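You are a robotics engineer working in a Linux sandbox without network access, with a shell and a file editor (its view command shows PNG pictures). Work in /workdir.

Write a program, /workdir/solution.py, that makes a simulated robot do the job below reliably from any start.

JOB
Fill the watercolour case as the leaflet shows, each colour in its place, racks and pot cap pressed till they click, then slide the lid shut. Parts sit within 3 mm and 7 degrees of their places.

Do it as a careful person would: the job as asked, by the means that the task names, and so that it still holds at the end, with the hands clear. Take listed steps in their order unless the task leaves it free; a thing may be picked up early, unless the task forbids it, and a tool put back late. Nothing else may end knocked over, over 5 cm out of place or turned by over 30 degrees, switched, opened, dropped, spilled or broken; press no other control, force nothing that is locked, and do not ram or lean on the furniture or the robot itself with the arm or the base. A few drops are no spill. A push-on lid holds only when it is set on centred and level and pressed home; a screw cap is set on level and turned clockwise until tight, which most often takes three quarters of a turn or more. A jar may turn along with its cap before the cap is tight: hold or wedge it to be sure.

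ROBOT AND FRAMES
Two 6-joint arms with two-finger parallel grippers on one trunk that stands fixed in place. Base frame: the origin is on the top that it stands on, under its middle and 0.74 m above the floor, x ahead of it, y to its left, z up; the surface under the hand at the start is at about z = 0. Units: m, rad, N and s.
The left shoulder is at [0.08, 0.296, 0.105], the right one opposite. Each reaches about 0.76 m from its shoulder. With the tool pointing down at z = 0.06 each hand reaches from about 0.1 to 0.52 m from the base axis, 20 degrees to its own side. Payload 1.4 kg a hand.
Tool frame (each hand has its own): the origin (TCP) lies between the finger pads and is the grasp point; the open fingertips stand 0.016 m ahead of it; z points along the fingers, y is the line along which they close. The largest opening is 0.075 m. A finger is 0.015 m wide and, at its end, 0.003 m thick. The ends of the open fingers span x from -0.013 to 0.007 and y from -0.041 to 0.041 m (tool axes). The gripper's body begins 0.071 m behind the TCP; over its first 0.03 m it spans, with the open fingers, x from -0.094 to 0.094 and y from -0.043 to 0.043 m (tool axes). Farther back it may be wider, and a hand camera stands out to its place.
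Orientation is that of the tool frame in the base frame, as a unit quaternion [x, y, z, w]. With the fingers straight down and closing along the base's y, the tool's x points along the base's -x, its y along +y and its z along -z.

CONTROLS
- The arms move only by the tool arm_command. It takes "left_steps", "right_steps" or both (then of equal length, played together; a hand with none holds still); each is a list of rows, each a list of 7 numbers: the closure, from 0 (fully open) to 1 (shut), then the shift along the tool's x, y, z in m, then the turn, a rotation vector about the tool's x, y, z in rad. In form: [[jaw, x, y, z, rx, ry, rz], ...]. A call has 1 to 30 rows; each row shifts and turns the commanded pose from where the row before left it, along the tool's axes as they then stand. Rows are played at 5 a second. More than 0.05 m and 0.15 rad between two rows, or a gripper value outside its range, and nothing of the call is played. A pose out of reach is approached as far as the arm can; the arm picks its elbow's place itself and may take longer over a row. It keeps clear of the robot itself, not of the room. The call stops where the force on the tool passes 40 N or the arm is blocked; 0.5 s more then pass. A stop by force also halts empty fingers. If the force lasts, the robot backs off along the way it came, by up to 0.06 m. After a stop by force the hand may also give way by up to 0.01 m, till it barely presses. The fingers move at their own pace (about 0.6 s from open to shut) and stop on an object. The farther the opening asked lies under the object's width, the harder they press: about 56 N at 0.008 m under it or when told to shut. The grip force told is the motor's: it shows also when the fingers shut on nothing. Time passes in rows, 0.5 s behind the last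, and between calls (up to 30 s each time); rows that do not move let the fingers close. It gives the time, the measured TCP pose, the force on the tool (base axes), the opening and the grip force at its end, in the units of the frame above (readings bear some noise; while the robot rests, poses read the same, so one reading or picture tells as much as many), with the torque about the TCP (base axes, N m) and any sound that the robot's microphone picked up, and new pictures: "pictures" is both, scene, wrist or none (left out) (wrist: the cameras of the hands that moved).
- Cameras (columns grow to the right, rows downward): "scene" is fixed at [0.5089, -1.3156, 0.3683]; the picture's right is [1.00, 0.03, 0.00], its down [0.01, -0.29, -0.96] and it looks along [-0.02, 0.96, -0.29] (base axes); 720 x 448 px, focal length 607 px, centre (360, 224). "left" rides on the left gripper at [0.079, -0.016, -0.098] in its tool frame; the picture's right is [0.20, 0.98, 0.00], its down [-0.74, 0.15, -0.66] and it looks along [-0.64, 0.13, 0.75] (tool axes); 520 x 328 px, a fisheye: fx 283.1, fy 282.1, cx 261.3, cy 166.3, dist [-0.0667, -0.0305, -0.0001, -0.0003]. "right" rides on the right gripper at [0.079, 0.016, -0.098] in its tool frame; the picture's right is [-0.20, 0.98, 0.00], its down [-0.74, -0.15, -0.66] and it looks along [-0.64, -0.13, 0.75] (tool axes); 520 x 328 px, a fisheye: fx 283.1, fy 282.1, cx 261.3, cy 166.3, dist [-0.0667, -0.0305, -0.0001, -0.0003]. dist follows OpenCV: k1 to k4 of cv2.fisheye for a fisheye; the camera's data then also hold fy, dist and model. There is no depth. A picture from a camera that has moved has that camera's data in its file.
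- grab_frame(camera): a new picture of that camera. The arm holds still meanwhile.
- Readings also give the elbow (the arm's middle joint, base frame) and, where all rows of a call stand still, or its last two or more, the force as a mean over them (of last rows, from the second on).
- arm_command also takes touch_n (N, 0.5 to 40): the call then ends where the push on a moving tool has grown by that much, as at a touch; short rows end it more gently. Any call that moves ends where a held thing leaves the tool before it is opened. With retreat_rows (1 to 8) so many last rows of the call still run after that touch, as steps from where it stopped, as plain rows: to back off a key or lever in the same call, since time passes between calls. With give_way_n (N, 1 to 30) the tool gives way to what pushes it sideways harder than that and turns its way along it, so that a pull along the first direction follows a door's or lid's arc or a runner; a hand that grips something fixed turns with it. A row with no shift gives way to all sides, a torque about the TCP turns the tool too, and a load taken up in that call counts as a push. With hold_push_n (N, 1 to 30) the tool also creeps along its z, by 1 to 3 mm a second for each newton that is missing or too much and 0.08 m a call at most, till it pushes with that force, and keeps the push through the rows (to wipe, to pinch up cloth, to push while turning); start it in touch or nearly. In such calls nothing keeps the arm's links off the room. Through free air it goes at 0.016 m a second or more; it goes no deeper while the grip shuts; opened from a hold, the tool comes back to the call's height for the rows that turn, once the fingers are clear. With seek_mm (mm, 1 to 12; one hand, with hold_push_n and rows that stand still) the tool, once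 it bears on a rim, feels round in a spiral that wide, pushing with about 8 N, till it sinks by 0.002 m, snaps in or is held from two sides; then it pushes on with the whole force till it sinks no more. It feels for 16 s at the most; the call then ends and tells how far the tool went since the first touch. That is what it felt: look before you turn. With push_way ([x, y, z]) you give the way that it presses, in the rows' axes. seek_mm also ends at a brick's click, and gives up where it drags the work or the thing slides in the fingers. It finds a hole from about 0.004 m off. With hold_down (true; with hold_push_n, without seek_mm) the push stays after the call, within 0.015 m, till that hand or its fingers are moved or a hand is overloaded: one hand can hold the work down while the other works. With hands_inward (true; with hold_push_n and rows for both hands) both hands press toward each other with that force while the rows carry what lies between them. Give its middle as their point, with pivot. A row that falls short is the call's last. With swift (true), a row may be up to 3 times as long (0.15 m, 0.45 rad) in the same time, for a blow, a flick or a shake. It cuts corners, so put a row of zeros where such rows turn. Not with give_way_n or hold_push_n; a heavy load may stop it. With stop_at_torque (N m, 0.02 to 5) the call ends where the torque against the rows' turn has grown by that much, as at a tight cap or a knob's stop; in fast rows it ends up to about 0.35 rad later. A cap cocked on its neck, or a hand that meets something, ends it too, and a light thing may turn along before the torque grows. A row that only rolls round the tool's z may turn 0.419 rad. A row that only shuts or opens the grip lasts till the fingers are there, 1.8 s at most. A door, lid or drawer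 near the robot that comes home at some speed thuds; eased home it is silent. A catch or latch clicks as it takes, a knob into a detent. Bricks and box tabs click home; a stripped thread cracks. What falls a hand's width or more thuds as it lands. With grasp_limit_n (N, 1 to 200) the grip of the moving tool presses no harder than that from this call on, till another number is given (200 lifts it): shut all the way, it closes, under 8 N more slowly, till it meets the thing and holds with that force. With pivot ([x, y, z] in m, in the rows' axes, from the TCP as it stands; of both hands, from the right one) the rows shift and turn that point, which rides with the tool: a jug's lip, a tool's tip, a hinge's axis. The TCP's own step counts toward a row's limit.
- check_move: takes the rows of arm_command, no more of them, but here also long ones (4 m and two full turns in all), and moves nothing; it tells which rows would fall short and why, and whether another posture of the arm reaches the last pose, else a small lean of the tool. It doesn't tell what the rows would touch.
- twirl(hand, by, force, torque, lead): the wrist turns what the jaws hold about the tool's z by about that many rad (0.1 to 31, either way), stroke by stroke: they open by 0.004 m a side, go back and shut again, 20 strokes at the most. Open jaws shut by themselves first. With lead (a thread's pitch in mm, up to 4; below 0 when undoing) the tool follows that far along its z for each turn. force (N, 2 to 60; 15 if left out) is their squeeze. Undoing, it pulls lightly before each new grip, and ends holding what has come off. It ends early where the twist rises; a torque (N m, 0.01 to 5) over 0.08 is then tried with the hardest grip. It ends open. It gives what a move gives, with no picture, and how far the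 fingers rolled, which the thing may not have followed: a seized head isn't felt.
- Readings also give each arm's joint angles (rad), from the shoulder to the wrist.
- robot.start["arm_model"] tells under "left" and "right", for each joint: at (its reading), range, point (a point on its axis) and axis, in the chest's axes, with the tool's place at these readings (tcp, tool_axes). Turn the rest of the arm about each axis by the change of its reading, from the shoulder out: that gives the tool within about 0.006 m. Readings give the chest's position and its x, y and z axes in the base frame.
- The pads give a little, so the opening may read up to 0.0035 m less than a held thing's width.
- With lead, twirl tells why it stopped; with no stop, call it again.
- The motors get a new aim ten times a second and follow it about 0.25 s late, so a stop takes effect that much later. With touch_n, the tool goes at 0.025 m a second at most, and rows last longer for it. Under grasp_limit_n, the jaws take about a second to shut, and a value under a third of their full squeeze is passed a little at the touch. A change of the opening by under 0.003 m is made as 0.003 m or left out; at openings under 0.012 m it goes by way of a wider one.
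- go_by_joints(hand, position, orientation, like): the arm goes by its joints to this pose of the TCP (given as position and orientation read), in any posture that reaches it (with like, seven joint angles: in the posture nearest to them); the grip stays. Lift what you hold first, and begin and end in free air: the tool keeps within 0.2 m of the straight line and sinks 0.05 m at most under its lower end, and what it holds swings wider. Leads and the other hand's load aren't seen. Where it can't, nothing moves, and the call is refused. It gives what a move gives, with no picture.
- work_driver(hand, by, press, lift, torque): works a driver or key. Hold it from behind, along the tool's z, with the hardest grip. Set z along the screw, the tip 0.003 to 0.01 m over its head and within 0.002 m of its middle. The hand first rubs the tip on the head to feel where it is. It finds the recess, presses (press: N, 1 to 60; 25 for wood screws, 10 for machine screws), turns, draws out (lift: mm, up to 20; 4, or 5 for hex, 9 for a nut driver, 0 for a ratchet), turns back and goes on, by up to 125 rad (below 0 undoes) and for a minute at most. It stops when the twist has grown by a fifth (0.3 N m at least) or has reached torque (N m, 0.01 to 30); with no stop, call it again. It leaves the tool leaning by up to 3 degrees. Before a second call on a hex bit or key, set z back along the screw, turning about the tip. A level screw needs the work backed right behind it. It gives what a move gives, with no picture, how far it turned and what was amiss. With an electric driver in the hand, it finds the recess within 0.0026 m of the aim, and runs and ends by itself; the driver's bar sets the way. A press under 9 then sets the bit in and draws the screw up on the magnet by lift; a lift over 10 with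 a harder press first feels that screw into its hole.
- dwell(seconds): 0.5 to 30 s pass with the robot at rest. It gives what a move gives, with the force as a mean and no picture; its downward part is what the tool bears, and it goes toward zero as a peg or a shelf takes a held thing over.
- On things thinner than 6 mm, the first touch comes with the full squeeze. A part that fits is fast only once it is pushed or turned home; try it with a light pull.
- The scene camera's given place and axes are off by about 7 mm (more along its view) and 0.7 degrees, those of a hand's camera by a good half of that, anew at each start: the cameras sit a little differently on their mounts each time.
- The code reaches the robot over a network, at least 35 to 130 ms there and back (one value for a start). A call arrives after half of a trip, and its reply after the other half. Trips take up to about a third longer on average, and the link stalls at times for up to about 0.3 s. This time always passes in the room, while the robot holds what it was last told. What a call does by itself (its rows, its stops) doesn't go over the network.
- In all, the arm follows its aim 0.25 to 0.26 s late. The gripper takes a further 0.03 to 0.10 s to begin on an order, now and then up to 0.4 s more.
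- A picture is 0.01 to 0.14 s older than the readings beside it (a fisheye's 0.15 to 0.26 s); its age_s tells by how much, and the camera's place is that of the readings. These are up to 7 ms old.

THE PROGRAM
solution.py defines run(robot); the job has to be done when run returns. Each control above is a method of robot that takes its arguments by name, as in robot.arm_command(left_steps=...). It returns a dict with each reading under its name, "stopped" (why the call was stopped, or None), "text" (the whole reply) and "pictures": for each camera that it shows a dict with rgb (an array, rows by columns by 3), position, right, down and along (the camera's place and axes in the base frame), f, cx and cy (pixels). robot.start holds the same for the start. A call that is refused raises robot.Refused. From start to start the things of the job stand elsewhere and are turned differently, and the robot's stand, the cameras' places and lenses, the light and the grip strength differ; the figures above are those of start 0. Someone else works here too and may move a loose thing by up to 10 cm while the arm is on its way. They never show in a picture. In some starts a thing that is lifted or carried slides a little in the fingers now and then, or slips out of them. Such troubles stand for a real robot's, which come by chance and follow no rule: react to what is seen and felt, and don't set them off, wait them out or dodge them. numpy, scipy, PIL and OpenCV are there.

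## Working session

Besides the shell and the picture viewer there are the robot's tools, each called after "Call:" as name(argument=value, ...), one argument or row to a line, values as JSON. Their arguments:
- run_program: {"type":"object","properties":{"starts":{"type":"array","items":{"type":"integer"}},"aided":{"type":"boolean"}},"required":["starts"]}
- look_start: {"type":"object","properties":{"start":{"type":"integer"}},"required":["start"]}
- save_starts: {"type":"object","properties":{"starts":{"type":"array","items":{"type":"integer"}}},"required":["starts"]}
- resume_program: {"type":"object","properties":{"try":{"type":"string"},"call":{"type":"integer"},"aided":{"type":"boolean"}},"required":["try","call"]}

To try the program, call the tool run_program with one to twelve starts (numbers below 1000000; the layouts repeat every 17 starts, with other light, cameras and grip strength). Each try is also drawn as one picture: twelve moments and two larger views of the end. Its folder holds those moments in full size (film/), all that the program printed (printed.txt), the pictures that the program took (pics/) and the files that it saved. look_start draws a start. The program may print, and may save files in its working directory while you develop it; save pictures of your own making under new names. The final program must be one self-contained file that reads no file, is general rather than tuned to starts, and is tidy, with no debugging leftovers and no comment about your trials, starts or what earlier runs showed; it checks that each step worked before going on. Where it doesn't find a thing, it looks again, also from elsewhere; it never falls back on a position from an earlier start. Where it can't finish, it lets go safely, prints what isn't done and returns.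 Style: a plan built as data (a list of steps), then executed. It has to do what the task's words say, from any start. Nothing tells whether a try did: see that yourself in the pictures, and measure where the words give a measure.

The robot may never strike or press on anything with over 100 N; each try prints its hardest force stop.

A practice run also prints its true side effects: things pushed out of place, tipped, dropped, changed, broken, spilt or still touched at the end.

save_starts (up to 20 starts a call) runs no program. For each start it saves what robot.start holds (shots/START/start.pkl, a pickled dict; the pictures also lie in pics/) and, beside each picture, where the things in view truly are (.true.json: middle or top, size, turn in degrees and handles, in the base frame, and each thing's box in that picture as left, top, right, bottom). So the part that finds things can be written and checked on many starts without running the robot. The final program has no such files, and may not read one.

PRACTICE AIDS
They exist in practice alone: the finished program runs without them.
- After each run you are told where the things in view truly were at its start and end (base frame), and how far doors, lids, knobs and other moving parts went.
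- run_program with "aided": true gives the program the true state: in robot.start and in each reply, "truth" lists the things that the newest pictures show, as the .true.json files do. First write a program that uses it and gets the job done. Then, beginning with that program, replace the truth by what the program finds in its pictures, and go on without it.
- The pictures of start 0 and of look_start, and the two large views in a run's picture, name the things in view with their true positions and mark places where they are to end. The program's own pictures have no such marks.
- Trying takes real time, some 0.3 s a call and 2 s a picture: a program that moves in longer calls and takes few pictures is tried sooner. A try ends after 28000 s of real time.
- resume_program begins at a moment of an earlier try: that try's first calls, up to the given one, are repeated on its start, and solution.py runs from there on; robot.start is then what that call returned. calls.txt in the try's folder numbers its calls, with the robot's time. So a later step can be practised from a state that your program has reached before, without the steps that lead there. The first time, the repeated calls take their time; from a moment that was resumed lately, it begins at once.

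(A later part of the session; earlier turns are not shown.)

```bash
cd /workdir && cat src/j_grasps.py src/k_worker.py src/l_plan.py dev.py x4.py
```

```text
# ---------------------------------------------------------------- choosing grasps

HOVER, SPARE = 0.045, 0.014


@dataclass(eq=False)
class Grasp:
    T: np.ndarray       # the tool in the part's frame
    width: float
    cost: float
    final: bool         # whether the part can be fitted with it


def swung(centre, lever, width, degrees, turn=np.eye(4), most=30):
    """Grasps that close along the y axis of turn and are swung about it from straight down; sizes in mm."""
    poses = turn @ rot_y(np.multiply(degrees, DEG)) @ DOWN
    poses[:, :3, 3] = MM * (centre - poses[:, :3, 2] * lever)
    return [Grasp(T @ pose(-PAD), MM * width, 0.0, abs(angle) <= most) for T, angle in zip(poses, degrees)]


ROUND_ABOUT, FROM_ABOVE = np.arange(-180, 180, 7.5), np.arange(-52.5, 53, 7.5)
GRASPS = {
    "pan": swung((0, 0, 7), (5, 9, 4), 30, ROUND_ABOUT) + swung((0, 0, 7), (5, 9, 2), 20, ROUND_ABOUT, rot_z(np.pi / 2), -1),
    "rack": swung((0, 0, 5), (0, 0, 2.5), 37, FROM_ABOVE),
    "well": swung((0, 0, 8.5), (0, 0, 2.5), 32, ROUND_ABOUT),
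    "pot": swung((0, 0, 12), (0, 0, 4), 38, ROUND_ABOUT),
    "cap": swung((0, 0, 5), (0, 0, 1.5), 41, FROM_ABOVE),
    "brush": [grasp for end in HALF_TURN for grasp in swung((0, 0, 0), (0, 0, 0), 9, FROM_ABOVE, rot_z(end))],
    "lid": swung((0, 0, 12), (0, 0, 1), 14, FROM_ABOVE),
}


def hover(T, height=HOVER):
    """The pose that a tool pose is approached from."""
    return pose(height * unit(UP - T[..., :3, 2])) @ T


def grasp_costs(room, arm, part, T, boxes, spare):
    """For each grasp of a part at T, how awkward it is (infinite: impossible) and which of its equal poses is best."""
    grasps = GRASPS[part.kind.name]
    widths = np.array([grasp.width for grasp in grasps])[:, None]
    tools = (T @ part.kind.symmetry) @ np.array([grasp.T for grasp in grasps])[:, None]
    q = inverse(arm.root, np.array([tools, hover(tools, HOVER / 3), hover(tools)]))
    slack = arm.slack(q).min(0)
    tilt = np.arccos(np.clip(-tools[..., 2, 2], -1, 1))
    costs = np.full(slack.shape, np.inf)
    for width in np.unique(widths):
        chosen = (slack > 0.02) & (tilt < 65 * DEG) & (widths == width)
        if chosen.any():
            gaps = room.clearance(arm, q[:, chosen], width + spare, None, boxes, planning=True)
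            gaps = np.minimum(gaps[0] + 0.002, gaps[1:].min(0))
            costs[chosen] = np.where(gaps > 0.002, ramp(gaps, 0.006, 0.002), np.inf)
    costs += (tilt / (45 * DEG)) ** 2 + 0.6 * ramp(slack, 0.25, 0.02) + np.array([grasp.cost for grasp in grasps])[:, None]
    costs += 0.03 * np.nan_to_num(np.abs(q[0, ..., 5]) + 3 * np.abs(q[0, ..., 4]))
    return costs.min(1), costs.argmin(1)


def free_spots(room, part, arms):
    """A few places on even ground, clear of other things, that the arms reach with ease."""
    points = bench_points(room) * (1, 1, 0)
    points = points[apply(inv(room.bench), points)[:, 0] > -0.5]
    points[:, 2] = room.ground(points)
    size = norm(part.kind.half[:2])
    rim = points[:, None] + ring(size / MM + 12, 0, ANY, count=16)[:, :3]
    balls = np.c_[points + 0.03 * UP, np.full(len(points), 0.001)][:, None]
    gaps = [room.high_gap(balls) - 0.03] + [norm(points[:, :2] - arm.root[:2]) - 0.1 for arm in room.arms]
    gaps += [box_distance(apply(inv(T), points)[:, :2], MM * np.array(low[:2]), MM * np.array(high[:2])) - 0.0005 * high[2]
             for T, low, high in room.boxes([part]) if high[2] != BOARD_HEIGHT]
    cramped = 3 * ramp(np.min(gaps, 0) - size, 0.04, 0.005) + 3 * (np.ptp(room.ground(rim), axis=1) > 0)
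    reaches = [np.abs(norm(points[:, :2] - arm.root[:2]) - 0.33) for arm in arms]
    spots = []
    for reach in reaches * 2 + [np.max(reaches, 0)] * 2:
        costs = cramped + 8 * reach + norm(points - part.middle) + sum(2 * ramp(norm(points - spot), 0.15, 0.05) for spot in spots)
        if cramped[costs.argmin()] < 3:
            spots.append(points[costs.argmin()])
    return spots


@dataclass
class Move:
    arm: Arm
    grasp: Grasp
    start: np.ndarray       # of the part's equal poses at either end, those that the grasp goes with
    end: np.ndarray
    last: bool              # whether it ends in the seat


def first_move(room, arms, part, seat, beneath=()):
    """The first of the easiest moves, with regrasps where needed, that take a part to a seat (None: upright anywhere)."""
    kind, grasps = part.kind, GRASPS[part.kind.name]

    def options(T, skip=(), spare=SPARE):
        boxes = room.boxes([part, *skip])
        return [T, *map(np.array, zip(*(grasp_costs(room, arm, part, T, boxes, spare) for arm in arms)))]

    def price(a, b):
        return 1.5 + (a[1] + b[1]).min()

    here, goals = options(part.T), []
    if seat is not None:
        goals = [options(seat, beneath, 0.006)]
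        goals[0][1] = 2 * goals[0][1] + np.array([0 if grasp.final else np.inf for grasp in grasps])
    ways = [(price(here, goal), goal) for goal in goals]
    if np.isfinite(here[1]).any() and min([cost for cost, _ in ways], default=np.inf) > 3.5:
        yaws = [0] if kind.round else np.arange(0, (2 if kind is BRUSH_KIND else 1) * np.pi, np.pi / 4)
        places = [pose(spot) @ rot_z(yaw) for spot in free_spots(room, part, arms) for yaw in yaws]
        stands = [options(place @ kind.rests[0]) for place in places]
        onward = [min((price(stand, goal) for goal in goals), default=0) for stand in stands]
        ways += [(price(here, stand) + cost, stand) for stand, cost in zip(stands, onward)]
        if not any(np.isfinite(cost) for cost, _ in ways):
            sides = [options(place @ rot_z(end) @ rest) for place in places for end in HALF_TURN for rest in kind.rests[1:2]]
            ways += [(price(here, side) + min(price(side, stand) + cost for stand, cost in zip(stands, onward)), side)
                     for side in stands + sides]
    cost, there = min(ways, key=lambda way: way[0], default=(np.inf, None))
    if not np.isfinite(cost):
        return None
    best = np.unravel_index((here[1] + there[1]).argmin(), here[1].shape)
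    start, end = (T @ kind.symmetry[which[best]] for T, _, which in (here, there))
    move = Move(arms[best[0]], grasps[best[1]], start, end, any(there is goal for goal in goals))
    move.cost = cost
    return move


# ---------------------------------------------------------------- handling

GRIP_FORCES = {"pan": 30, "rack": 40, "well": 20, "pot": 20, "cap": 20, "brush": 25, "lid": 56}
IN_HAND_DOUBT = np.diag([0.003, 0.0007, 0.002, 0.01, 0.05, 0.01]) ** 2
TIP = MM * np.array([[-6, 0, 16], [7, 0, 16]])


@dataclass
class Step:
    name: str
    kind: Kind
    seat: tuple             # in the case, in mm
    rim: float = 0.0        # how far over the seat the edge lies that the part has to pass, in mm
    colour: str = None
    click: tuple = None     # where on the part to press it home, in mm

    @property
    def T(self):
        return pose(MM * np.array(self.seat))


def entries(step):
    """The ways to lead a part into its seat with one corner first, each as a list of poses in the case.

    The tilted part comes down beside its place till it touches, sweeps level till its low corner
    meets the seat's corner, and sinks.
    """
    kind, dip = step.kind, min(step.rim + 0.3, 4.5)
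    stations = ((-4.5, 22, 1), (-4.5, 4, 1), (-4.5, -dip - 2, 1), (5, -dip - 2, 1), (4, -dip - 4, 1), (1, -dip - 3.5, 0))
    ways = []
    for angle in np.arange(8) * np.pi / 4 if kind.round else np.arange(1, 8, 2) * np.pi / 4:
        side = np.array([np.cos(angle), np.sin(angle), 0])
        corner = kind.half * (side if kind.round else np.round(side))
        drop = np.cross(UP, corner / kind.half ** 2) * MM * dip * (1 if kind.round else 0.54)
        along = side * (-1 if kind is CAP_KIND else 1)
        ways.append([step.T @ pose(corner + MM * (a * along + (step.rim + z) * UP)) @ rot(lean * drop) @ pose(-corner)
                     for a, z, lean in stations])
    return np.array(ways)


class Worker:
    def __init__(self, robot):
        self.robot, self.arms = robot, [Arm(robot, "left"), Arm(robot, "right")]
        self.room, self.hands, self.busy = None, [], None

    def survey(self):
        view = View(self.robot.start["pictures"]["scene"])
        view.balance(grey_gain(view.rgb, ~view.blocked))
        view.blocked |= view.cover_balls(np.vstack([arm.balls() for arm in self.arms] + [MAST_BALLS]))
        bench = find_bench(view)
        room = self.room = Room(self.arms, bench)
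        points = bench_points(room)

        def away(arm):
            return norm(arm.root[:2] - apply(bench, (-0.25, 0, 0))[:2])

        main, second = sorted(self.arms, key=away)
        for arm in self.arms:
            arm.sync()
        self.hands, self.busy = [main], second
        self.use(main)
        views = scan(room, main, points, 5, (0, FULL_GAP, 0.03))
        if away(second) < 0.6:
            self.hands.append(second)
            self.use(second)
            own, others = (norm(points[:, :2] - arm.root[:2]) for arm in (second, main))
            views += scan(room, second, points[own < np.clip(others + 0.15, 0.35, away(second) + 0.05)], 14, (0, FULL_GAP, 0.03))
        calibrate(room, views)
        hulls = [apply(room.case.T, MM * box_corners(*upright(CASE_LENGTH, CASE_WIDTH, CASE_HEIGHT))),
                 apply(room.leaflet, MM * leaflet_corners())]
        find_parts(room, [view.without(hulls) for view in views], points)

    def use(self, arm):
        if self.busy is not arm:
            self.room.park(self.busy)
            self.busy = arm

    def go(self, arm, tool):
        """Travel to a pose of the tool and take a picture there."""
        self.use(arm)
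        self.room.travel(arm, inverse(arm.root, tool), still=2)
        return self.room.look(arm)

    def spot(self, part, view, reach=0.01):
        """Fit a part that should lie at rest in a picture."""
        kind = part.kind
        view = view.without([apply(other.T, other.kind.corners) for other in self.room.parts
                             if other is not part and other.seat is not None and other.kind is PAN_KIND])
        size = kind.half.max()
        T = sweep(view, kind.wire, part.T, reach, 0 if kind.round and part.T[2, 2] > 0.9 else reach / 3 / size / DEG, size)
        seen = examine(kind, T, [view], (0.003, 0.003, 0.0015, 0.02, 0.02, 0.05), (6, 4, 2.5))
        note("spot", part.kind.name, part.colour, "score %.2f" % seen.score, between(part.T, seen.T))
        if seen.score < 0.4:
            raise Trouble(f"the {part.kind.name} is not where it was")
        part.T = seen.T

    def spot_held(self, arm, view):
        kind, T, turn = arm.held.kind, view.tool @ arm.hold, both_parts(view.tool)
        found = fit(view, kind.wire, T, turn @ IN_HAND_DOUBT @ turn.T, (12, 8, 5, 3, 2), paint_at(view, kind, T),
                    view.off_lens if kind is PAN_KIND else None, hidden=lambda points, eye: behind(*(apply(inv(self.room.case.T), p) for p in (points, eye)), CASE_WALLS[:4]))
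        note("held score %.2f n %d" % (found.score, found.count), between(arm.hold, inv(view.tool) @ found.T))
        arm.hold, arm.held.T = inv(view.tool) @ found.T, found.T

    def spot_case(self, view):
        """The case's pose as a picture has it."""
        room = self.room
        racks = [part for part in room.parts if part.kind is RACK_KIND and part.seat is not None]
        view = view.without([apply(part.T, part.kind.corners) for part in room.parts if part not in racks])

        def wire(eye, up):
            tops = np.vstack([RACK_TOP[:0]] + [RACK_TOP + np.r_[rack.seat[:3, 3], 0, 0, 0, 0] for rack in racks])
            return np.vstack([case_wire(eye), tops[~behind(tops[:, :3], eye, CASE_WALLS)]])

        found = max((fit(view, wire, T, (0.003, 0.003, 0.003, 0.01, 0.01, 0.02), (6, 4, 2.5))
                     for T in (room.case.T, sweep(view, wire, room.case.T, 0.01, 3, 0.1))), key=lambda found: found.score)
        note("case score %.2f n %d" % (found.score, found.count), between(room.case.T, found.T))
        if found.score < 0.5:
            raise Trouble("the case is not where it was")
        room.case.T = level(found.T)
        for part in room.parts:
            if part.seat is not None:
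                part.T = room.case.T @ part.seat
        return found.T

    def take(self, part, move):
        arm, grasp = move.arm, move.grasp
        arm.opening, part.T = grasp.width + SPARE, move.start
        self.spot(part, self.go(arm, hover(part.T @ grasp.T)))
        for attempt in range(6):
            wanted = part.T @ grasp.T
            arm.glide(*[hover(wanted, 0.012)] * (attempt % 2 == 0), wanted, still=2)
            self.spot(part, self.room.look(arm), 0.004)
            miss = inv(part.T @ grasp.T) @ arm.tool
            note("miss", between(np.eye(4), miss))
            if np.all(np.abs(apply(miss, PAD) - PAD) < (0.003, 0.004, 0.0015)):
                break
        arm.grip(0, grasp_limit_n=GRIP_FORCES[part.kind.name])
        note("gap %.1f" % (arm.gap / MM), arm.reply[arm.name + "_grip_force"])
        if not -0.005 < arm.gap - grasp.width < 0.003:
            raise Trouble(f"the {part.kind.name} was not gripped")
        arm.held, arm.hold = part, inv(pose((apply(miss, PAD) - PAD) * (1, 0, 1))) @ inv(grasp.T)
        arm.glide(hover(arm.tool), pace=0.02)

    def release(self, arm, opening):
        """Let go and draw back; a picture from there."""
        arm.held.T, arm.held = arm.tool @ arm.hold, None
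        arm.grip(opening)
        arm.glide(hover(arm.tool), still=2)
        return self.room.look(arm)

    def put(self, part, move):
        arm = move.arm
        self.spot_held(arm, self.go(arm, hover(move.end @ inv(arm.hold))))
        wanted = move.end @ inv(arm.hold)
        arm.glide(hover(wanted, 0.012), shift(z=-0.002) @ wanted, pace=0.008)
        note("put", between(wanted, arm.tool))
        view = self.release(arm, move.grasp.width + SPARE)
        part.T = level(part.T @ inv(move.end) @ level(move.end)) @ inv(level(move.end)) @ move.end
        self.spot(part, view)

    def insert(self, part, move, step):
        arm, room = move.arm, self.room
        equal = inv(room.case.T @ step.T) @ move.end
        view = self.go(arm, hover(move.end @ inv(arm.hold)))
        for _ in range(4):
            self.spot_held(arm, view)
            case = self.spot_case(view)
            ways = case @ np.array(entries(step)) @ equal @ inv(arm.hold)
            load = np.c_[apply(arm.hold, part.kind.rim), np.zeros(len(part.kind.rim))]
            boxes = [box for box in room.boxes([part]) if (box[0][2, 3] + MM * box[2][2]) > MM * (step.seat[2] + step.rim + 1.5)]
            q = inverse(arm.root, ways)
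            gaps = np.minimum(room.clearance(arm, q[:, :3], arm.gap, load, boxes).min(1), room.clearance(arm, q, arm.gap, None, boxes).min(1))
            note("ways", (np.nan_to_num(gaps, nan=-1) / MM).round(1).tolist())
            way = ways[np.nan_to_num(gaps, nan=-1).argmax()]
            arm.glide(*way[:2], still=0)
            arm.glide(way[2], pace=0.006)
            arm.glide(shift(z=between(way[2], arm.tool)[2] + 0.0003) @ way[3], pace=0.005)
            arm.glide(*way[4:], pace=0.008, still=2)
            view = room.look(arm)
            off = between(np.eye(4), inv(self.spot_case(view) @ step.T) @ view.tool @ arm.hold @ inv(equal))
            note("OFF", off, arm.force)
            if norm(off[:2]) < 0.0025 and off[2] < MM * max(step.rim - 2, 2):
                break
            arm.glide(hover(arm.tool), still=2)
            view = room.look(arm)
        else:
            raise Trouble(f"the {step.name} would not go in")
        view = self.release(arm, move.grasp.width + 0.006)
        case = self.spot_case(view)
        part.T = case @ step.T @ equal
        self.spot(part, view, 0.004)
        note("SEATED", between(np.eye(4), inv(case @ step.T) @ part.T @ inv(equal)), truth(part.kind.name, np.array(step.seat) + part.kind.middle / MM))
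        part.seat = step.T @ equal
        if step.click:
            self.press(arm, apply(case @ step.T, MM * np.array(step.click)))

    def press(self, arm, point):
        """Press on a point with the shut fingers till it clicks."""
        arm.grip(0)
        tips = apply(arm.tool, TIP)
        lowest = np.average(tips, 0, np.exp((tips[:, 2].min() - tips[:, 2]) / 0.002))
        touch = pose(point - lowest) @ arm.tool
        arm.glide(hover(touch, 0.012), shift(z=-0.001) @ touch)
        heard = []
        for force in (6, 12, 17, 22, 28):
            arm.push(-force * UP, pace=0.01, still=2)
            note("press", force, between(touch, arm.tool), arm.force)
            heard.append(arm.reply.get("heard"))
            if "snap" in heard:
                break
        arm.glide(hover(touch), still=2)

    def install(self, step):
        room = self.room
        part = min((part for part in room.parts if part.kind is step.kind and part.seat is None and part.colour == step.colour),
                   key=lambda part: norm(part.middle - apply(room.case.T, step.T[:3, 3])))
        while part.seat is None:
            beneath = [other for other in room.parts if other.seat is not None and other.kind in (RACK_KIND, POT_KIND)
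                       and norm((other.seat - step.T)[:2, 3]) < other.kind.half.max()]
            move = first_move(room, self.hands, part, room.case.T @ step.T, beneath)
            if move is None:
                raise Trouble(f"the {step.name} is out of reach")
            note("==", step.name, move.arm.name, move.last)
            self.take(part, move)
            if move.last:
                self.insert(part, move, step)
            else:
                self.put(part, move)


# ---------------------------------------------------------------- the job, in the leaflet's order

PLAN = [
    *(Step("rack", RACK_KIND, (*seat, 10.7), 2.3, click=(CELL_PITCH / 2, 0, RACK[2])) for seat in RACK_SEATS),
    *(Step(colour + " pan", PAN_KIND, (RACK_SEATS[k // 5][0] + CELL_PITCH * (k % 5 - 2), RACK_SEATS[k // 5][1], 12.7), 8, colour)
      for k, colour in enumerate(PAINTS)),
    *(Step("well", WELL_KIND, (*seat, 15.4), 3) for seat in WELL_SEATS),
    Step("pot", POT_KIND, (*POT_SEAT, 15.4), 3),
    Step("cap", CAP_KIND, (*POT_SEAT, 32), 7.4, click=(0, 0, CAP[1])),
    Step("brush", BRUSH_KIND, (-38, 0, 27), 4),
]


# ================================================================ development harness
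import pickle, io, glob as _glob, traceback, time as _time
np.set_printoptions(precision=1, suppress=True, linewidth=200)
QUIET = False
class Spy:
    def __init__(s, robot, count=0):
        s.robot, s.count, s.log, s.start, s.Refused, s.views = robot, count, [], robot.start, robot.Refused, []
    def __getattr__(s, name):
        def call(**k):
            s.count += 1
            r = getattr(s.robot, name)(**k)
            s.log.append((s.count, name, {a: b for a, b in k.items() if 'steps' not in a}, {a: b for a, b in r.items() if a != 'pictures'}))
            extra = [l for l in r['text'].split('\n') if not l.startswith(('left', 'right', 'chest', 'clock'))]
            if name != 'grab_frame' and extra: note('  >>', ' | '.join(extra)[:300])
            return r
        return call
SPY = None
LINES = []
def note(*items):
    def show(x):
        if isinstance(x, np.ndarray) and x.shape == (6,): return '[%.1f %.1f %.1f | %.1f %.1f %.1f]' % (*(x[:3] / MM), *(x[3:] / DEG))
        return str(x)
    line = ' '.join([str(SPY.count if SPY else '')] + [show(x) for x in items])
    LINES.append(line)
    if not QUIET: print(line)
def _shared():
    out = {n: v for n, v in globals().items() if isinstance(v, (type, Kind, type(note))) and getattr(v, '__module__', None) == note.__module__}
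    out['SPY'] = SPY
    return out
def dump(obj, path):
    names = {id(v): n for n, v in _shared().items() if v is not None}
    class P(pickle.Pickler):
        def persistent_id(s, o): return names.get(id(o))
    with open(path, 'wb') as f: P(f).dump(obj)
def undump(path):
    class U(pickle.Unpickler):
        def persistent_load(s, n): return globals()[n]
    with open(path, 'rb') as f: return U(f).load()
def checkpoint(w, name):
    dump((SPY.count, w), f'ck_{name}.pkl'); note('CHECKPOINT', name)
_look = Room.look
def _spied_look(room, arm):
    v = _look(room, arm)
    if SPY is not None and room.case is not None:
        SPY.views.append(dict(call=SPY.count, rgb=v.rgb, T=v.T, tool=v.tool, gap=v.gap, arm=arm.name, blocked=np.packbits(v.blocked), gain=v.gain, focal=v.focal, centre=v.centre, dist=v.dist,
                              case=room.case.T, parts=[(p.kind.name, p.T, p.colour) for p in room.parts], hold=arm.hold, held=arm.held and arm.held.kind.name))
    return v
Room.look = _spied_look
def run(robot):
    global SPY
    SPY = Spy(robot)
    try:
        if RESUME:
            SPY.count, w = undump(_glob.glob('/workdir/runs/%s*/ck_%s.pkl' % RESUME)[0])
        else:
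            w = Worker(SPY)
        experiment(w)
    except Exception:
        print(" | ".join(l.strip() for l in traceback.format_exc(limit=-4).split("\n")[1:] if "~" not in l and "^" not in l)[-600:])
    finally:
        pickle.dump(dict(log=SPY.log, views=SPY.views), open('log.pkl', 'wb')); open('notes.txt', 'w').write('\n'.join(LINES) + '\n')
def pick(w, name, colour=None, k=0):
    return [p for p in w.room.parts if p.kind.name == name and (colour is None or p.colour == colour)][k]
def truth(name, near=None):
    """the true place of a thing in the case's frame (mm), from the latest reply that lists both"""
    L = [e[3]['truth'] for e in SPY.log if e[3].get('truth')]
    if not L: return None
    cases = [t for l in L for t in l if t['name'] == 'watercolour case']
    if not cases: return None
    C = flat(*cases[-1]['centre'][:2], cases[-1]['yaw'] * DEG)
    out = [(apply(inv(C), np.array(t['centre'])) / MM, wrap(t['yaw'] - cases[-1]['yaw'], 180), t['tilt']) for t in L[-1] if name in t['name']]
    if near is not None: out = sorted(out, key=lambda o: norm(o[0][:2] - np.array(near)[:2]))[:1]
    return ' '.join('T(%.1f %.1f %.1f y%d t%d)' % (*(o[0] - (0 if near is None else np.array(near))), o[1], o[2]) for o in out)
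RESUME = ('017', 's2')
def experiment(w):
    global QUIET
    QUIET = True
    if not RESUME: w.survey(); w.use(w.hands[0])
    for k, step in list(enumerate(PLAN))[int(RESUME[1][1:]) if RESUME else 0:-1]:
        checkpoint(w, 's%d' % k)
        w.install(step)
    checkpoint(w, 's16')
```

View /workdir/start0/pics/000_scene.png

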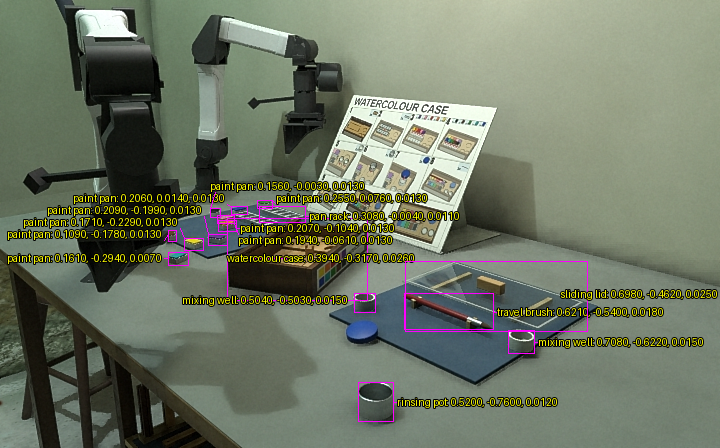

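```bash
cd /workdir && ls runs | tail -30 && ls pics | head -30 && cat vw.py t24.py t31.py dl.py
```

```text
009_start10
009_start13
009_start2
009_start3
009_start7
009_start8
009_start9
010_start1
010_start11
010_start12
010_start14
010_start15
010_start16
010_start2
010_start4
010_start5
010_start6
010_start7
011_start9
012_start9
013_start9
014_start9
015_start2
016_start9
017_start9
018_start9
019_start9
020_start9
021_start9
022_start9
a.png
b.png
m0.png
m1.png
m2.png
# vw.py RUN [-s scale] [-c cols] [-z half] [-n] calls... : logged views with overlays -> pics/a.png
from dbg import *
KN={k.name:k for k in KINDS}
def rundir(r): return r if '/' in str(r) else sorted(glob.glob('/workdir/runs/%s*'%r))[0]
def views_of(r):
    L=pickle.load(open(rundir(r)+'/log.pkl','rb'));out={}
    for e in L['views']:
        v=View(dict(rgb=e['rgb'],f=e['focal'][0],fy=e['focal'][1],cx=e['centre'][0],cy=e['centre'][1],dist=e['dist'],position=e['T'][:3,3],right=e['T'][:3,0],down=e['T'][:3,1],along=e['T'][:3,2]))
        v.balance(e['gain']);v.blocked=np.unpackbits(e['blocked'])[:v.blocked.size].reshape(v.blocked.shape)>0;v.tool,v.gap,v.e=e['tool'],e['gap'],e;out[e['call']]=v
    return out,L['log']
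def crop(im,v,p,half,sc):
    u,r=(v.project(p)*sc).astype(int);h=int(half*sc);u=np.clip(u,h,im.shape[1]-h);r=np.clip(r,min(h,im.shape[0]//2),im.shape[0]-min(h,im.shape[0]//2))
    return im[max(r-h,0):r+h,u-h:u+h]
if __name__=='__main__':
    import argparse
    ap=argparse.ArgumentParser();ap.add_argument('run');ap.add_argument('calls',nargs='*',type=int);ap.add_argument('-s',type=float,default=1);ap.add_argument('-c',type=int,default=2);ap.add_argument('-z',type=int,default=0);ap.add_argument('-n',action='store_true')
    a=ap.parse_intermixed_args();V,_=views_of(a.run);print(list(V));ims=[]
    for c in a.calls or V:
        v=V[c];im=canvas(v,a.s,.8)
        if not a.n:
            for k,T,col in v.e['parts']:
                if k!=v.e['held'] or norm(T[:3,3]-(v.tool@v.e['hold'])[:3,3])>.2: overlay(im,v,KN[k].wire,T,a.s)
            if v.e['held']: overlay(im,v,KN[v.e['held']].wire,v.tool@v.e['hold'],a.s,(255,0,255))
            overlay(im,v,case_wire,v.e['case'],a.s,(0,255,255))
        if a.z: im=crop(im,v,apply(v.tool,(0,0,.016)),a.z,a.s).copy()
        cv2.putText(im,str(c),(4,16),0,.55,(0,255,255),2);ims.append(im)
    sheet(ims,a.c)
from t19 import *
ims=[]
for s in range(17):
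    room,arms=getroom(s);im=np.full((400,400,3),255,np.uint8)
    px=lambda p:np.int32(np.c_[200-p[...,1]*250,330-p[...,0]*250]) 
    def box(T,lo,hi,col): cv2.polylines(im,[px(apply(T,MM*np.array([[lo[0],lo[1],0],[hi[0],lo[1],0],[hi[0],hi[1],0],[lo[0],hi[1],0]])))],True,col,1)
    for T,lo,hi in room.furniture(): box(T,lo,hi,(120,60,0))
    box(room.case.T,(128,-68),(375,68),(0,160,0));box(room.leaflet,(0,-211),(146,211),(0,0,0))
    for p in room.parts:
        for lo,hi in p.kind.boxes: box(p.T,lo,hi,(0,0,200))
    for a in room.arms:
        c=tuple(px(a.root[None])[0]);cv2.circle(im,c,10,(0,0,0),1)
        if a in arms: cv2.circle(im,c,125,(200,200,200),1);cv2.circle(im,c,171,(200,200,200),1)
    cv2.circle(im,(200,330),13,(0,0,0),-1);cv2.putText(im,str(s),(5,60),0,.7,(0,0,0),2);ims.append(im[40:380])
sheet(ims,5)
from dl import *
r=sys.argv[1];V,log=views_of(r);side=sys.argv[4] if len(sys.argv)>4 else 'left'
for c,name,k,rep in log:
    if int(sys.argv[2])<=c<=int(sys.argv[3]) and side+'_position' in rep:
        print(c,name,k,'t%.1f'%rep['clock'],np.array(rep[side+'_position'])*1000,rep[side+'_joint angles'],rep[side+'_finger_gap'],rep[side+'_contact_force'])
# load a checkpoint offline
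from vw import *
import lib,types
def loadck(run,name):
    class U(pickle.Unpickler):
        def persistent_load(s,n): return None if n=='SPY' else getattr(lib,n)
    return U(open(rundir(run)+'/ck_%s.pkl'%name,'rb')).load()[1]
def mm(x): return '[%.1f %.1f %.1f | %.1f %.1f %.1f]'%(*(x[:3]/MM),*(x[3:]/DEG))
lib.note=lambda *a:print(*[mm(x) if isinstance(x,np.ndarray) and x.shape==(6,) else x for x in a])
```

```bash
cd /workdir && cat t19.py dbg.py dbg2.py && ./build.sh && python t24.py && python -c "
from PIL import Image; print(Image.open('pics/a.png').size)"
```

```text
from dbg2 import *
KN={k.name:k for k in KINDS}
def getroom(s):
    bench,leaf,boards,case,parts,errs=pickle.load(open(f'room{s}.pkl','rb'));st=pickle.load(open(f'shots/{s}/start.pkl','rb'))
    arms=[Arm(Stub(st),n) for n in('left','right')];room=Room(arms,bench);room.leaflet,room.leaflet_doubt=leaf,(.005,.005)
    room.boards=[Landmark(b,None,None) for b in boards];room.case=Landmark(case,None,None);room.parts=[Part(KN[k],T,colour=c) for k,T,c in parts]
    for a,e in zip(arms,errs): a.errors=e;a.motor=PARKED+(a.motor[0],0,0,0,0,0)
    return room,[a for a in arms if a.errors.any()]
ROW=list(PAINTS)
def seats(room):
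    out=[];ps=lambda n:[p for p in room.parts if p.kind.name==n]
    out+=[(p,shift(*(MM*np.array((*r,11))))) for p,r in zip(ps('rack'),RACK_SEATS)]
    un=[c for c in ROW if not any(p.colour==c for p in room.parts)]
    for p in ps('pan'): p.colour=p.colour or un.pop()
    out+=[([p for p in ps('pan') if p.colour==c][0],shift(*(MM*np.array((-41.7+24*(i%5-2),26 if i<5 else -26,13))))) for i,c in enumerate(ROW)]
    out+=[(p,shift(*(MM*np.array((*r,15.4))))) for p,r in zip(ps('well'),WELL_SEATS)]
    out+=[(ps('pot')[0],shift(.083,.0278,.0154)),(ps('cap')[0],shift(.083,.0278,.032)),(ps('brush')[0],shift(-.038,0,.027)),(ps('lid')[0],shift(.004,0,.042))]
    return out
if __name__=='__main__':
  for s in map(int,sys.argv[1:]):
    room,arms=getroom(s);txt='';t0=time.time()
    for p,seat in seats(room):
        T=room.case.T@seat;chain='';r=min(norm(p.middle[:2]-a.root[:2]) for a in arms)
        for k in range(4):
            m=first_move(room,arms,p,T,[q for q in room.parts if q.seat is not None and q.kind.name in('rack','pot')])
            if m is None: chain+='X';break
            tl=[np.arccos(-(P@m.grasp.T)[2,2])/DEG for P in(m.start,m.end)]
            chain+=m.arm.name[0]+'%d>%d'%tuple(np.round(tl))+('' if m.last else '(%.1f)'%m.cost);p.T=m.end
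            if m.last: break
        p.T,p.seat=T,seat
        if chain[1:]!='0>0' and (len(chain)>7 or 'X' in chain): txt+=' %s@%.2f:%s'%(p.colour or p.kind.name,r,chain)
    print(s,'%.0fs'%(time.time()-t0),txt)
from lib import *
import pickle,glob,sys,time
np.set_printoptions(precision=4,suppress=True,linewidth=170)
def canvas(v,sc=1,gam=0.7): return cv2.resize((255*(v.rgb[:,:,::-1]/255.)**gam).astype(np.uint8),None,fx=sc,fy=sc,interpolation=cv2.INTER_CUBIC if sc>=1 else cv2.INTER_AREA)
def overlay(im,v,wire_of,T,sc=1,col=(0,255,0)):
    w=wire_of(apply(inv(T),v.eye),T[2,:3]);P=apply(T,w[:,:3])
    for u,r in np.round((v.project(P)+.5)*sc-.5).astype(int):
        if 0<=u<im.shape[1]-1 and 0<=r<im.shape[0]-1: im[r:r+(2 if sc>=2 else 1),u:u+(2 if sc>=2 else 1)]=col
    return im
def sheet(ims,cols,out='pics/a.png'):
    h=max(i.shape[0] for i in ims);w=max(i.shape[1] for i in ims)
    ims=[cv2.copyMakeBorder(i,0,h-i.shape[0],0,w-i.shape[1],0) for i in ims]
    while len(ims)%cols: ims.append(ims[0]*0)
    cv2.imwrite(out,np.vstack([np.hstack(ims[i:i+cols]) for i in range(0,len(ims),cols)]))
def fmt(T): return '(%.1f %.1f %.1f y%.1f t%.1f)'%(*(T[:3,3]*1000),yaw_of(T)/DEG,tilt_of(T)/DEG)

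class Stub:
    def __init__(s,start): s.start=start
def dataset(path):
    D=pickle.load(open(path if '/' in str(path) else f'runs/009_start{path}/survey.pkl','rb'))
    arms={n:Arm(Stub(D['start']),n) for n in('left','right')};views=[];truth={}
    for e in D['log']:
        v=View(e['pic']);a=arms[e['arm']];v.arm,v.motor,v.way,v.gap=a,e['motor'],e['way'],e['gap'];a.locate(v)
        v.blocked=v.off_lens|v.cover([apply(v.tool,h) for h in finger_hulls(v.gap)],4);views.append(v)
        for t in e['truth'] or []: truth[(t['name'],*np.round(t['centre'],2))]=t
    for t in D['start'].get('truth',[]): truth[(t['name'],*np.round(t['centre'],2))]=t
    for a in arms.values():
        vs=[v for v in views if v.arm is a]
        if vs:
            g=grey_gain(np.vstack([v.rgb for v in vs]),np.vstack([~v.blocked for v in vs]))
            for v in vs: v.balance(g)
    return D,arms,views,list(truth.values())
def bundle(groups,make,P,names,reaches=(5,3,3,2,2,2),prior=3.,start=2):
    """groups: dicts T0,T,spread,items=[(view,blocked,paint,extra)] sharing one pose. make(P,extra)->wire_of. Refines P[names] (mm)."""
    P=dict(P);n_=len(names)
    for it,reach in enumerate(reaches):
        H=np.eye(n_)/prior**2;g=np.zeros(n_);sq=[];sc=[];keep=[]
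        for G in groups:
            T=G.setdefault('T',G['T0']);spread=G['spread']
            A=np.diag(1/np.square(spread)) if np.ndim(spread)==1 else np.linalg.inv(spread)
            a=-A@between(G['T0'],T);B=np.zeros((6,n_))
            for v,blocked,paint,extra in G['items']:
                e=apply(inv(T),v.eye);w=make(P,extra)(e,T[2,:3]);pts=apply(T,w[:,:3]);px=v.project(pts)
                bl=v.blocked if blocked is None else blocked
                sl=np.stack([v.project(pts+1e-5*k)-px for k in np.eye(3)],2)/1e-5
                t=unit(np.einsum('nij,nj->ni',sl,w[:,3:6]@T[:3,:3].T));n=t[:,::-1]*(1,-1);ac=np.einsum('ni,nij->nj',n,sl)
                J=np.c_[ac,np.cross(pts-T[:3,3],ac)];K=[]
                for nm in names:
                    w2=make({**P,nm:P[nm]+1e-4},extra)(e,T[2,:3])
                    K.append((ac*(apply(T,w2[:,:3])-pts)).sum(1)/1e-4 if len(w2)==len(w) else 0*J[:,0])
                K=np.array(K).T;sees=v.sees(px,bl)
                if sees.sum()<4: continue
                o,s=edge_strength(v,px,n,w[:,6],reach+1,bl,paint);s=s*np.exp(-.5*(o/(reach/2.))**2);b=s.argmax(1);r=np.arange(len(b));W=s[r,b]*sees/.5**2;o=o[r,b]
                A=A+J.T@(J*W[:,None]);B+=J.T@(K*W[:,None]);a+=J.T@(W*o);H+=K.T@(K*W[:,None]);g+=K.T@(W*o);sq.append((W@o**2,W.sum()));sc.append(W.sum()*.25/sees.sum())
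            H-=B.T@np.linalg.solve(A,B);g-=B.T@np.linalg.solve(A,a);keep.append((G,A,B,a))
        d=np.linalg.solve(H,g)*(it>=start)
        for nm,x in zip(names,d): P[nm]+=x
        for G,A,B,a in keep: G['T']=nudge(G['T'],np.linalg.solve(A,a-B@d))
    print('rms px %.2f score %.2f n %d'%(np.sqrt(np.sum(sq,0)[0]/np.sum(sq,0)[1]),np.mean(sc),len(sc)),' '.join('%s=%.2f(%.2f)'%(n,P[n],s) for n,s in zip(names,np.sqrt(np.diag(np.linalg.inv(H))))))
    return P
from dbg import *
import os
PATH={s:f'runs/{"009" if s in (0,3,8,9,10,13) else "010"}_start{s}/survey.pkl' for s in range(17)}
def load(s):
    D=pickle.load(open(PATH.get(s,s),'rb'));arms=[Arm(Stub(D['start']),n) for n in('left','right')];A={a.name:a for a in arms}
    room=Room(arms,D['bench']);views=[];truth=[]
    def add(ts):
        for t in ts or []:
            if not any(u['name']==t['name'] and norm(np.array(u['centre'])-t['centre'])<.004 for u in truth): truth.append(t)
    add(D['start'].get('truth'))
    for e in D['log']:
        a=A[e['arm']];o=[b for b in arms if b is not a][0]
        a.motor,a.way,a.gap=e['motor'],e['way'],e['gap'];o.motor=e['other'] if 'other' in e else e['motors'][o.name]
        a.robot.grab_frame=lambda camera:{'pictures':{camera:e['pic']}}
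        views.append(room.look(a));add(e['truth'])
    for a in arms: a.robot=None
    return D,room,views,truth
(2000, 1360)
```

View /workdir/pics/a.png

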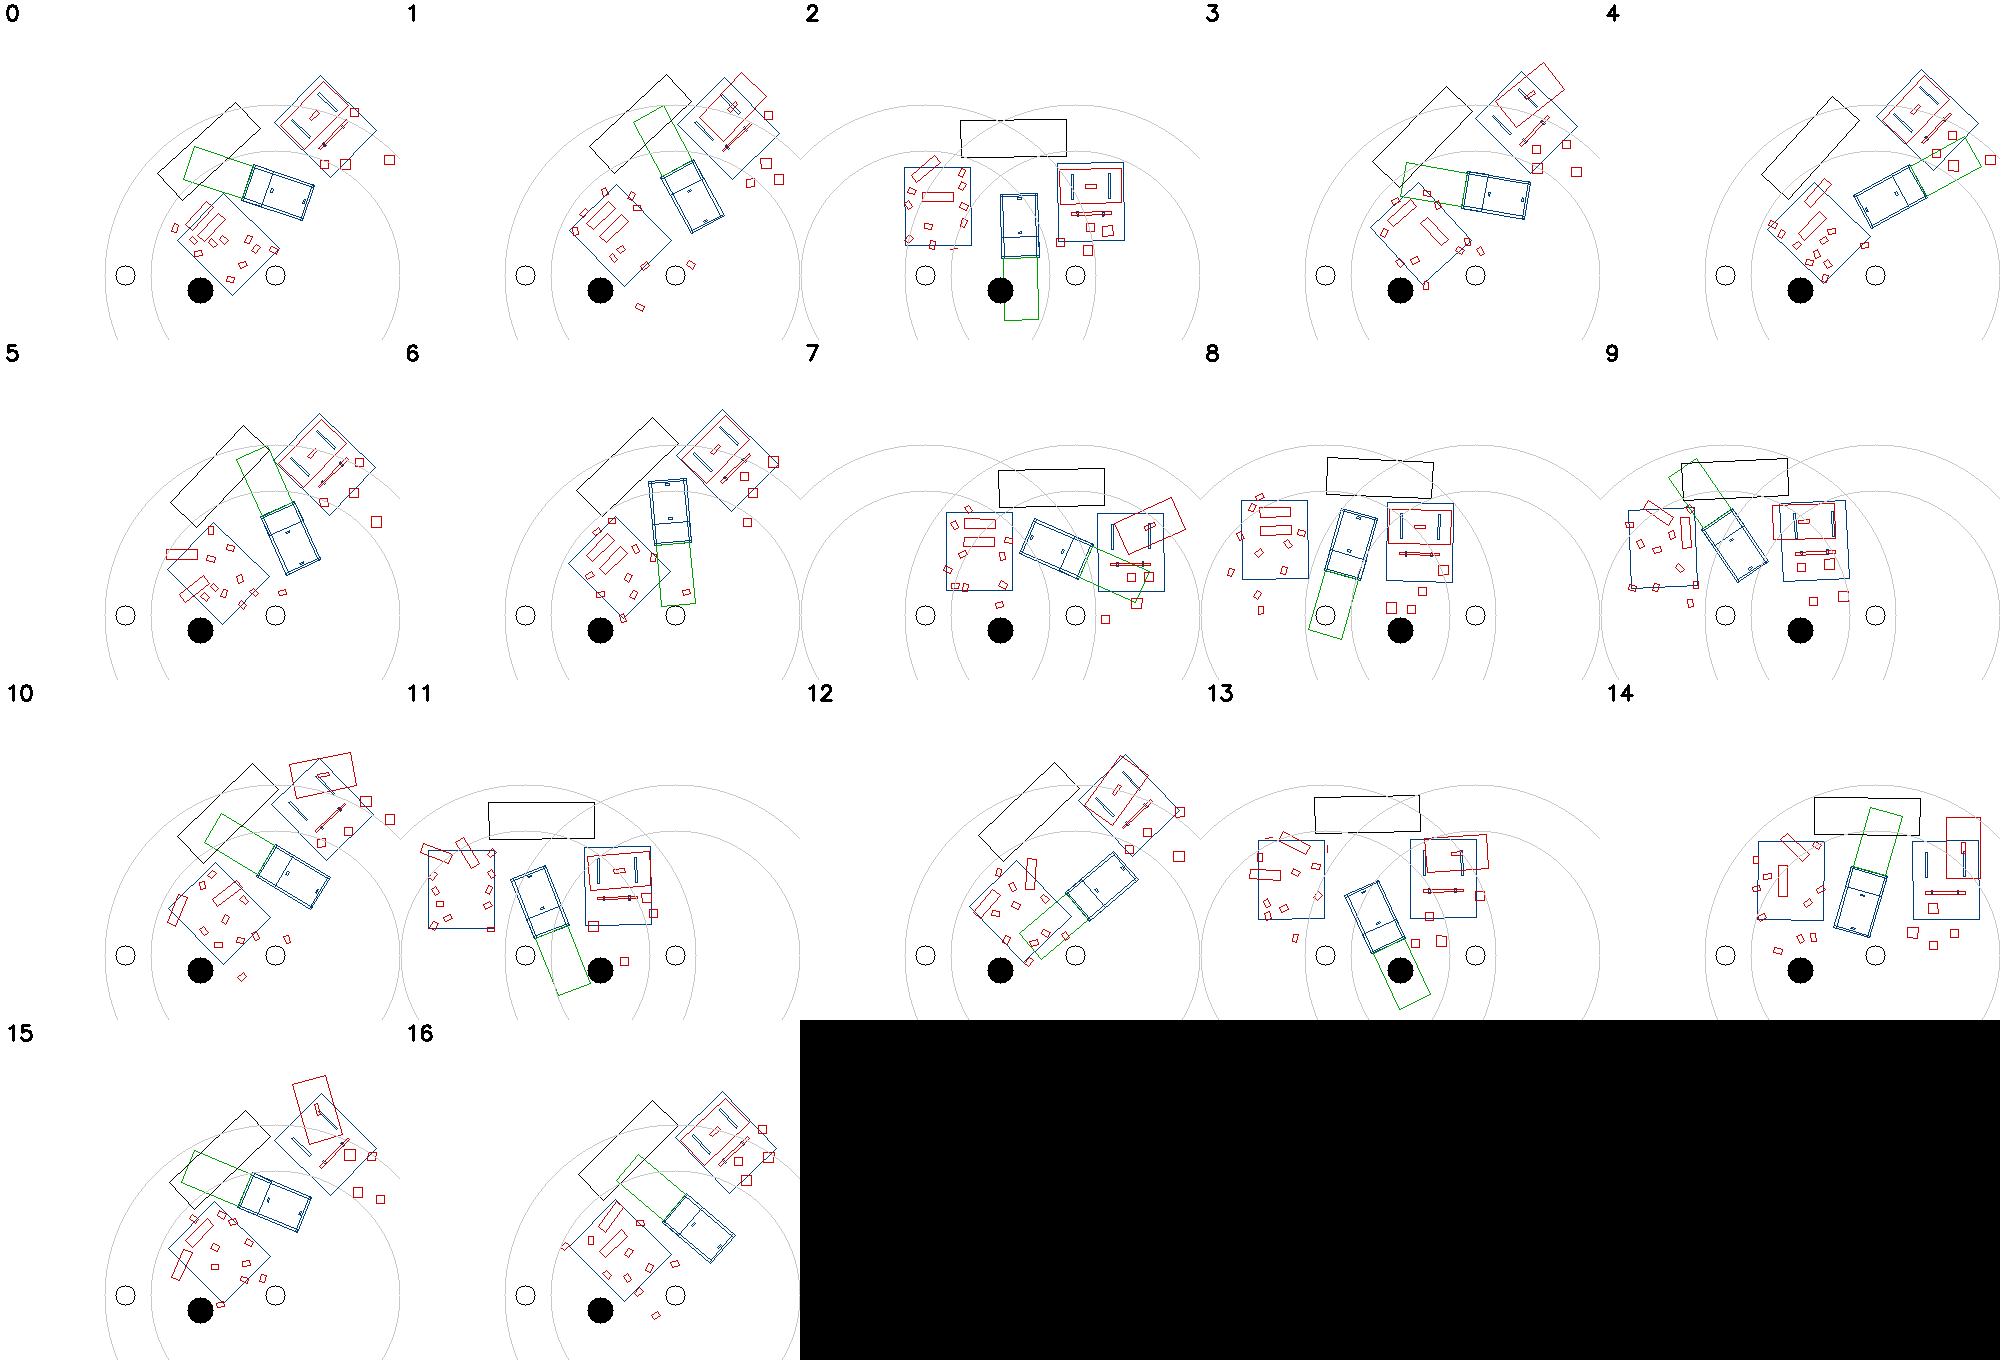

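```bash
cd /workdir
cat > x9.py <<'EOF'
RESUME = None
def experiment(w):
    global QUIET
    QUIET = True
    arm = w.arms[1]; arm.sync(); rng = np.random.default_rng(1); out = []
    yaw = arm.motor[0]
    for place in ((0.2, 0.14, 0), (0.32, 0.14, 0), (0.45, 0.13, 8), (0.6, 0.14, 38)):
        base = posture(*place) + (yaw, 0, 0, 0, 0, 0)
        arm.play([base], still=2)
        for k in range(36):
            amp = rng.choice([0.006, 0.012, 0.025, 0.05]); n = rng.choice([1, 2, 4, 8])
            sign = np.where(np.abs(arm.motor - base) > 0.04, np.sign(base - arm.motor), rng.choice([-1, 1], 6))
            m0, a0 = arm.motor.copy(), arm.aim.copy()
            first = m0 + sign * FRICTION
            last = first + sign * amp * rng.uniform(0.7, 1.3, 6)
            arm.play(np.linspace(first, last, n + 1)[1:], pace=0.045, still=2)
            out.append(dict(place=place, n=n, amp=amp, sign=sign, m0=m0, a0=a0, aim=arm.aim.copy(), motor=arm.motor.copy(), force=arm.force))
    pickle.dump(out, open('fr.pkl', 'wb'))
EOF
./build.sh dev.py x9.py
```

```text
(no output)
```

Call:
run_program(
  starts=[0,17,34],
)

```text
start 0: the program ran to its end; ended at 199 s after 112 calls; force stops 0; side effects: none; picture: runs/023_start0/film.png
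truly, at the start (base frame, m): watercolour case middle [0.394, -0.317, 0.026], turned 71.0 degrees; paint pan middle [0.171, -0.229, 0.013], turned 55.0 degrees; paint pan middle [0.207, -0.104, 0.013], turned -45.0 degrees; paint pan middle [0.194, -0.061, 0.013], turned 137.0 degrees; paint pan middle [0.209, -0.199, 0.013], turned -113.0 degrees; paint pan middle [0.206, 0.014, 0.013], turned 133.0 degrees; paint pan middle [0.161, -0.294, 0.007], turned -25.0 degrees; paint pan middle [0.255, 0.076, 0.013], turned 75.0 degrees; paint pan middle [0.109, -0.178, 0.013], turned -159.0 degrees; paint pan middle [0.156, -0.003, 0.013], turned -171.0 degrees; mixing well middle [0.504, -0.503, 0.015], turned -45.0 degrees; mixing well middle [0.708, -0.622, 0.015], turned 32.0 degrees; rinsing pot middle [0.52, -0.76, 0.012], turned -139.0 degrees; travel brush middle [0.621, -0.54, 0.018], turned -45.0 degrees; sliding lid middle [0.698, -0.462, 0.025], turned -45.0 degrees; pan rack middle [0.308, -0.004, 0.011], turned -45.0 degrees
truly, at the end (base frame, m): watercolour case middle [0.394, -0.317, 0.026], turned 71.0 degrees; paint pan middle [0.171, -0.229, 0.013], turned 55.0 degrees; paint pan middle [0.207, -0.104, 0.013], turned -45.0 degrees; paint pan middle [0.051, -0.128, 0.012], turned -8.0 degrees; paint pan middle [0.194, -0.061, 0.013], turned 137.0 degrees; paint pan middle [0.209, -0.199, 0.013], turned -113.0 degrees; paint pan middle [0.206, 0.014, 0.013], turned 133.0 degrees; paint pan middle [0.161, -0.294, 0.007], turned -25.0 degrees; paint pan middle [0.255, 0.076, 0.013], turned 75.0 degrees; paint pan middle [0.109, -0.178, 0.013], turned -159.0 degrees; paint pan middle [0.156, -0.003, 0.013], turned -171.0 degrees; mixing well middle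 [0.504, -0.503, 0.015], turned -45.0 degrees; mixing well middle [0.708, -0.622, 0.015], turned 32.0 degrees; rinsing pot middle [0.52, -0.76, 0.012], turned -139.0 degrees; travel brush middle [0.621, -0.54, 0.018], turned -45.0 degrees; sliding lid middle [0.698, -0.462, 0.025], turned -45.0 degrees
  r = _umath_linalg.det(a, signature=signature)

start 17: the program ran to its end; ended at 203 s after 112 calls; force stops 0; side effects: none; picture: runs/023_start17/film.png
truly, at the start (base frame, m): watercolour case middle [0.394, -0.317, 0.026], turned 71.0 degrees; paint pan middle [0.171, -0.229, 0.013], turned 55.0 degrees; paint pan middle [0.207, -0.104, 0.013], turned -45.0 degrees; paint pan middle [0.194, -0.061, 0.013], turned 137.0 degrees; paint pan middle [0.209, -0.199, 0.013], turned -113.0 degrees; paint pan middle [0.206, 0.014, 0.013], turned 133.0 degrees; paint pan middle [0.161, -0.294, 0.007], turned -25.0 degrees; paint pan middle [0.255, 0.076, 0.013], turned 75.0 degrees; paint pan middle [0.109, -0.178, 0.013], turned -159.0 degrees; paint pan middle [0.156, -0.003, 0.013], turned -171.0 degrees; mixing well middle [0.504, -0.503, 0.015], turned -45.0 degrees; mixing well middle [0.708, -0.622, 0.015], turned 32.0 degrees; rinsing pot middle [0.52, -0.76, 0.012], turned -139.0 degrees; travel brush middle [0.621, -0.54, 0.018], turned -45.0 degrees; sliding lid middle [0.698, -0.462, 0.025], turned -45.0 degrees; pan rack middle [0.308, -0.004, 0.011], turned -45.0 degrees
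truly, at the end (base frame, m): watercolour case middle [0.394, -0.317, 0.026], turned 71.0 degrees; paint pan middle [0.171, -0.229, 0.013], turned 55.0 degrees; paint pan middle [0.207, -0.104, 0.013], turned -45.0 degrees; paint pan middle [0.051, -0.128, 0.012], turned -8.0 degrees; paint pan middle [0.194, -0.061, 0.013], turned 137.0 degrees; paint pan middle [0.209, -0.199, 0.013], turned -113.0 degrees; paint pan middle [0.206, 0.014, 0.013], turned 133.0 degrees; paint pan middle [0.161, -0.294, 0.007], turned -25.0 degrees; paint pan middle [0.255, 0.076, 0.013], turned 75.0 degrees; paint pan middle [0.109, -0.178, 0.013], turned -159.0 degrees; paint pan middle [0.156, -0.003, 0.013], turned -171.0 degrees; mixing well middle [0.504, -0.503, 0.015], turned -45.0 degrees; mixing well middle [0.708, -0.622, 0.015], turned 32.0 degrees; rinsing pot middle [0.52, -0.76, 0.012], turned -139.0 degrees; travel brush middle [0.621, -0.54, 0.018], turned -45.0 degrees; sliding lid middle [0.698, -0.462, 0.025], turned -45.0 degrees
  r = _umath_linalg.det(a, signature=signature)

start 34: the program ran to its end; ended at 204 s after 112 calls; force stops 0; side effects: none; picture: runs/023_start34/film.png
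truly, at the start (base frame, m): watercolour case middle [0.394, -0.317, 0.026], turned 71.0 degrees; paint pan middle [0.171, -0.229, 0.013], turned 55.0 degrees; paint pan middle [0.207, -0.104, 0.013], turned -45.0 degrees; paint pan middle [0.051, -0.128, 0.012], turned -8.0 degrees; paint pan middle [0.194, -0.061, 0.013], turned 137.0 degrees; paint pan middle [0.209, -0.199, 0.013], turned -113.0 degrees; paint pan middle [0.206, 0.014, 0.013], turned 133.0 degrees; paint pan middle [0.161, -0.294, 0.007], turned -25.0 degrees; paint pan middle [0.255, 0.076, 0.013], turned 75.0 degrees; paint pan middle [0.109, -0.178, 0.013], turned -159.0 degrees; paint pan middle [0.156, -0.003, 0.013], turned -171.0 degrees; mixing well middle [0.504, -0.503, 0.015], turned -45.0 degrees; mixing well middle [0.708, -0.622, 0.015], turned 32.0 degrees; rinsing pot middle [0.52, -0.76, 0.012], turned -139.0 degrees; travel brush middle [0.621, -0.54, 0.018], turned -45.0 degrees; sliding lid middle [0.698, -0.462, 0.025], turned -45.0 degrees
truly, at the end (base frame, m): watercolour case middle [0.394, -0.317, 0.026], turned 71.0 degrees; paint pan middle [0.171, -0.229, 0.013], turned 55.0 degrees; paint pan middle [0.207, -0.104, 0.013], turned -45.0 degrees; paint pan middle [0.051, -0.128, 0.012], turned -8.0 degrees; paint pan middle [0.194, -0.061, 0.013], turned 137.0 degrees; paint pan middle [0.209, -0.199, 0.013], turned -113.0 degrees; paint pan middle [0.206, 0.014, 0.013], turned 133.0 degrees; paint pan middle [0.161, -0.294, 0.007], turned -25.0 degrees; paint pan middle [0.255, 0.076, 0.013], turned 75.0 degrees; paint pan middle [0.109, -0.178, 0.013], turned -159.0 degrees; paint pan middle [0.156, -0.003, 0.013], turned -171.0 degrees; mixing well middle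 [0.504, -0.503, 0.015], turned -45.0 degrees; mixing well middle [0.708, -0.622, 0.015], turned 32.0 degrees; rinsing pot middle [0.52, -0.76, 0.012], turned -139.0 degrees; travel brush middle [0.621, -0.54, 0.018], turned -45.0 degrees; sliding lid middle [0.698, -0.462, 0.025], turned -45.0 degrees
  r = _umath_linalg.det(a, signature=signature)
```

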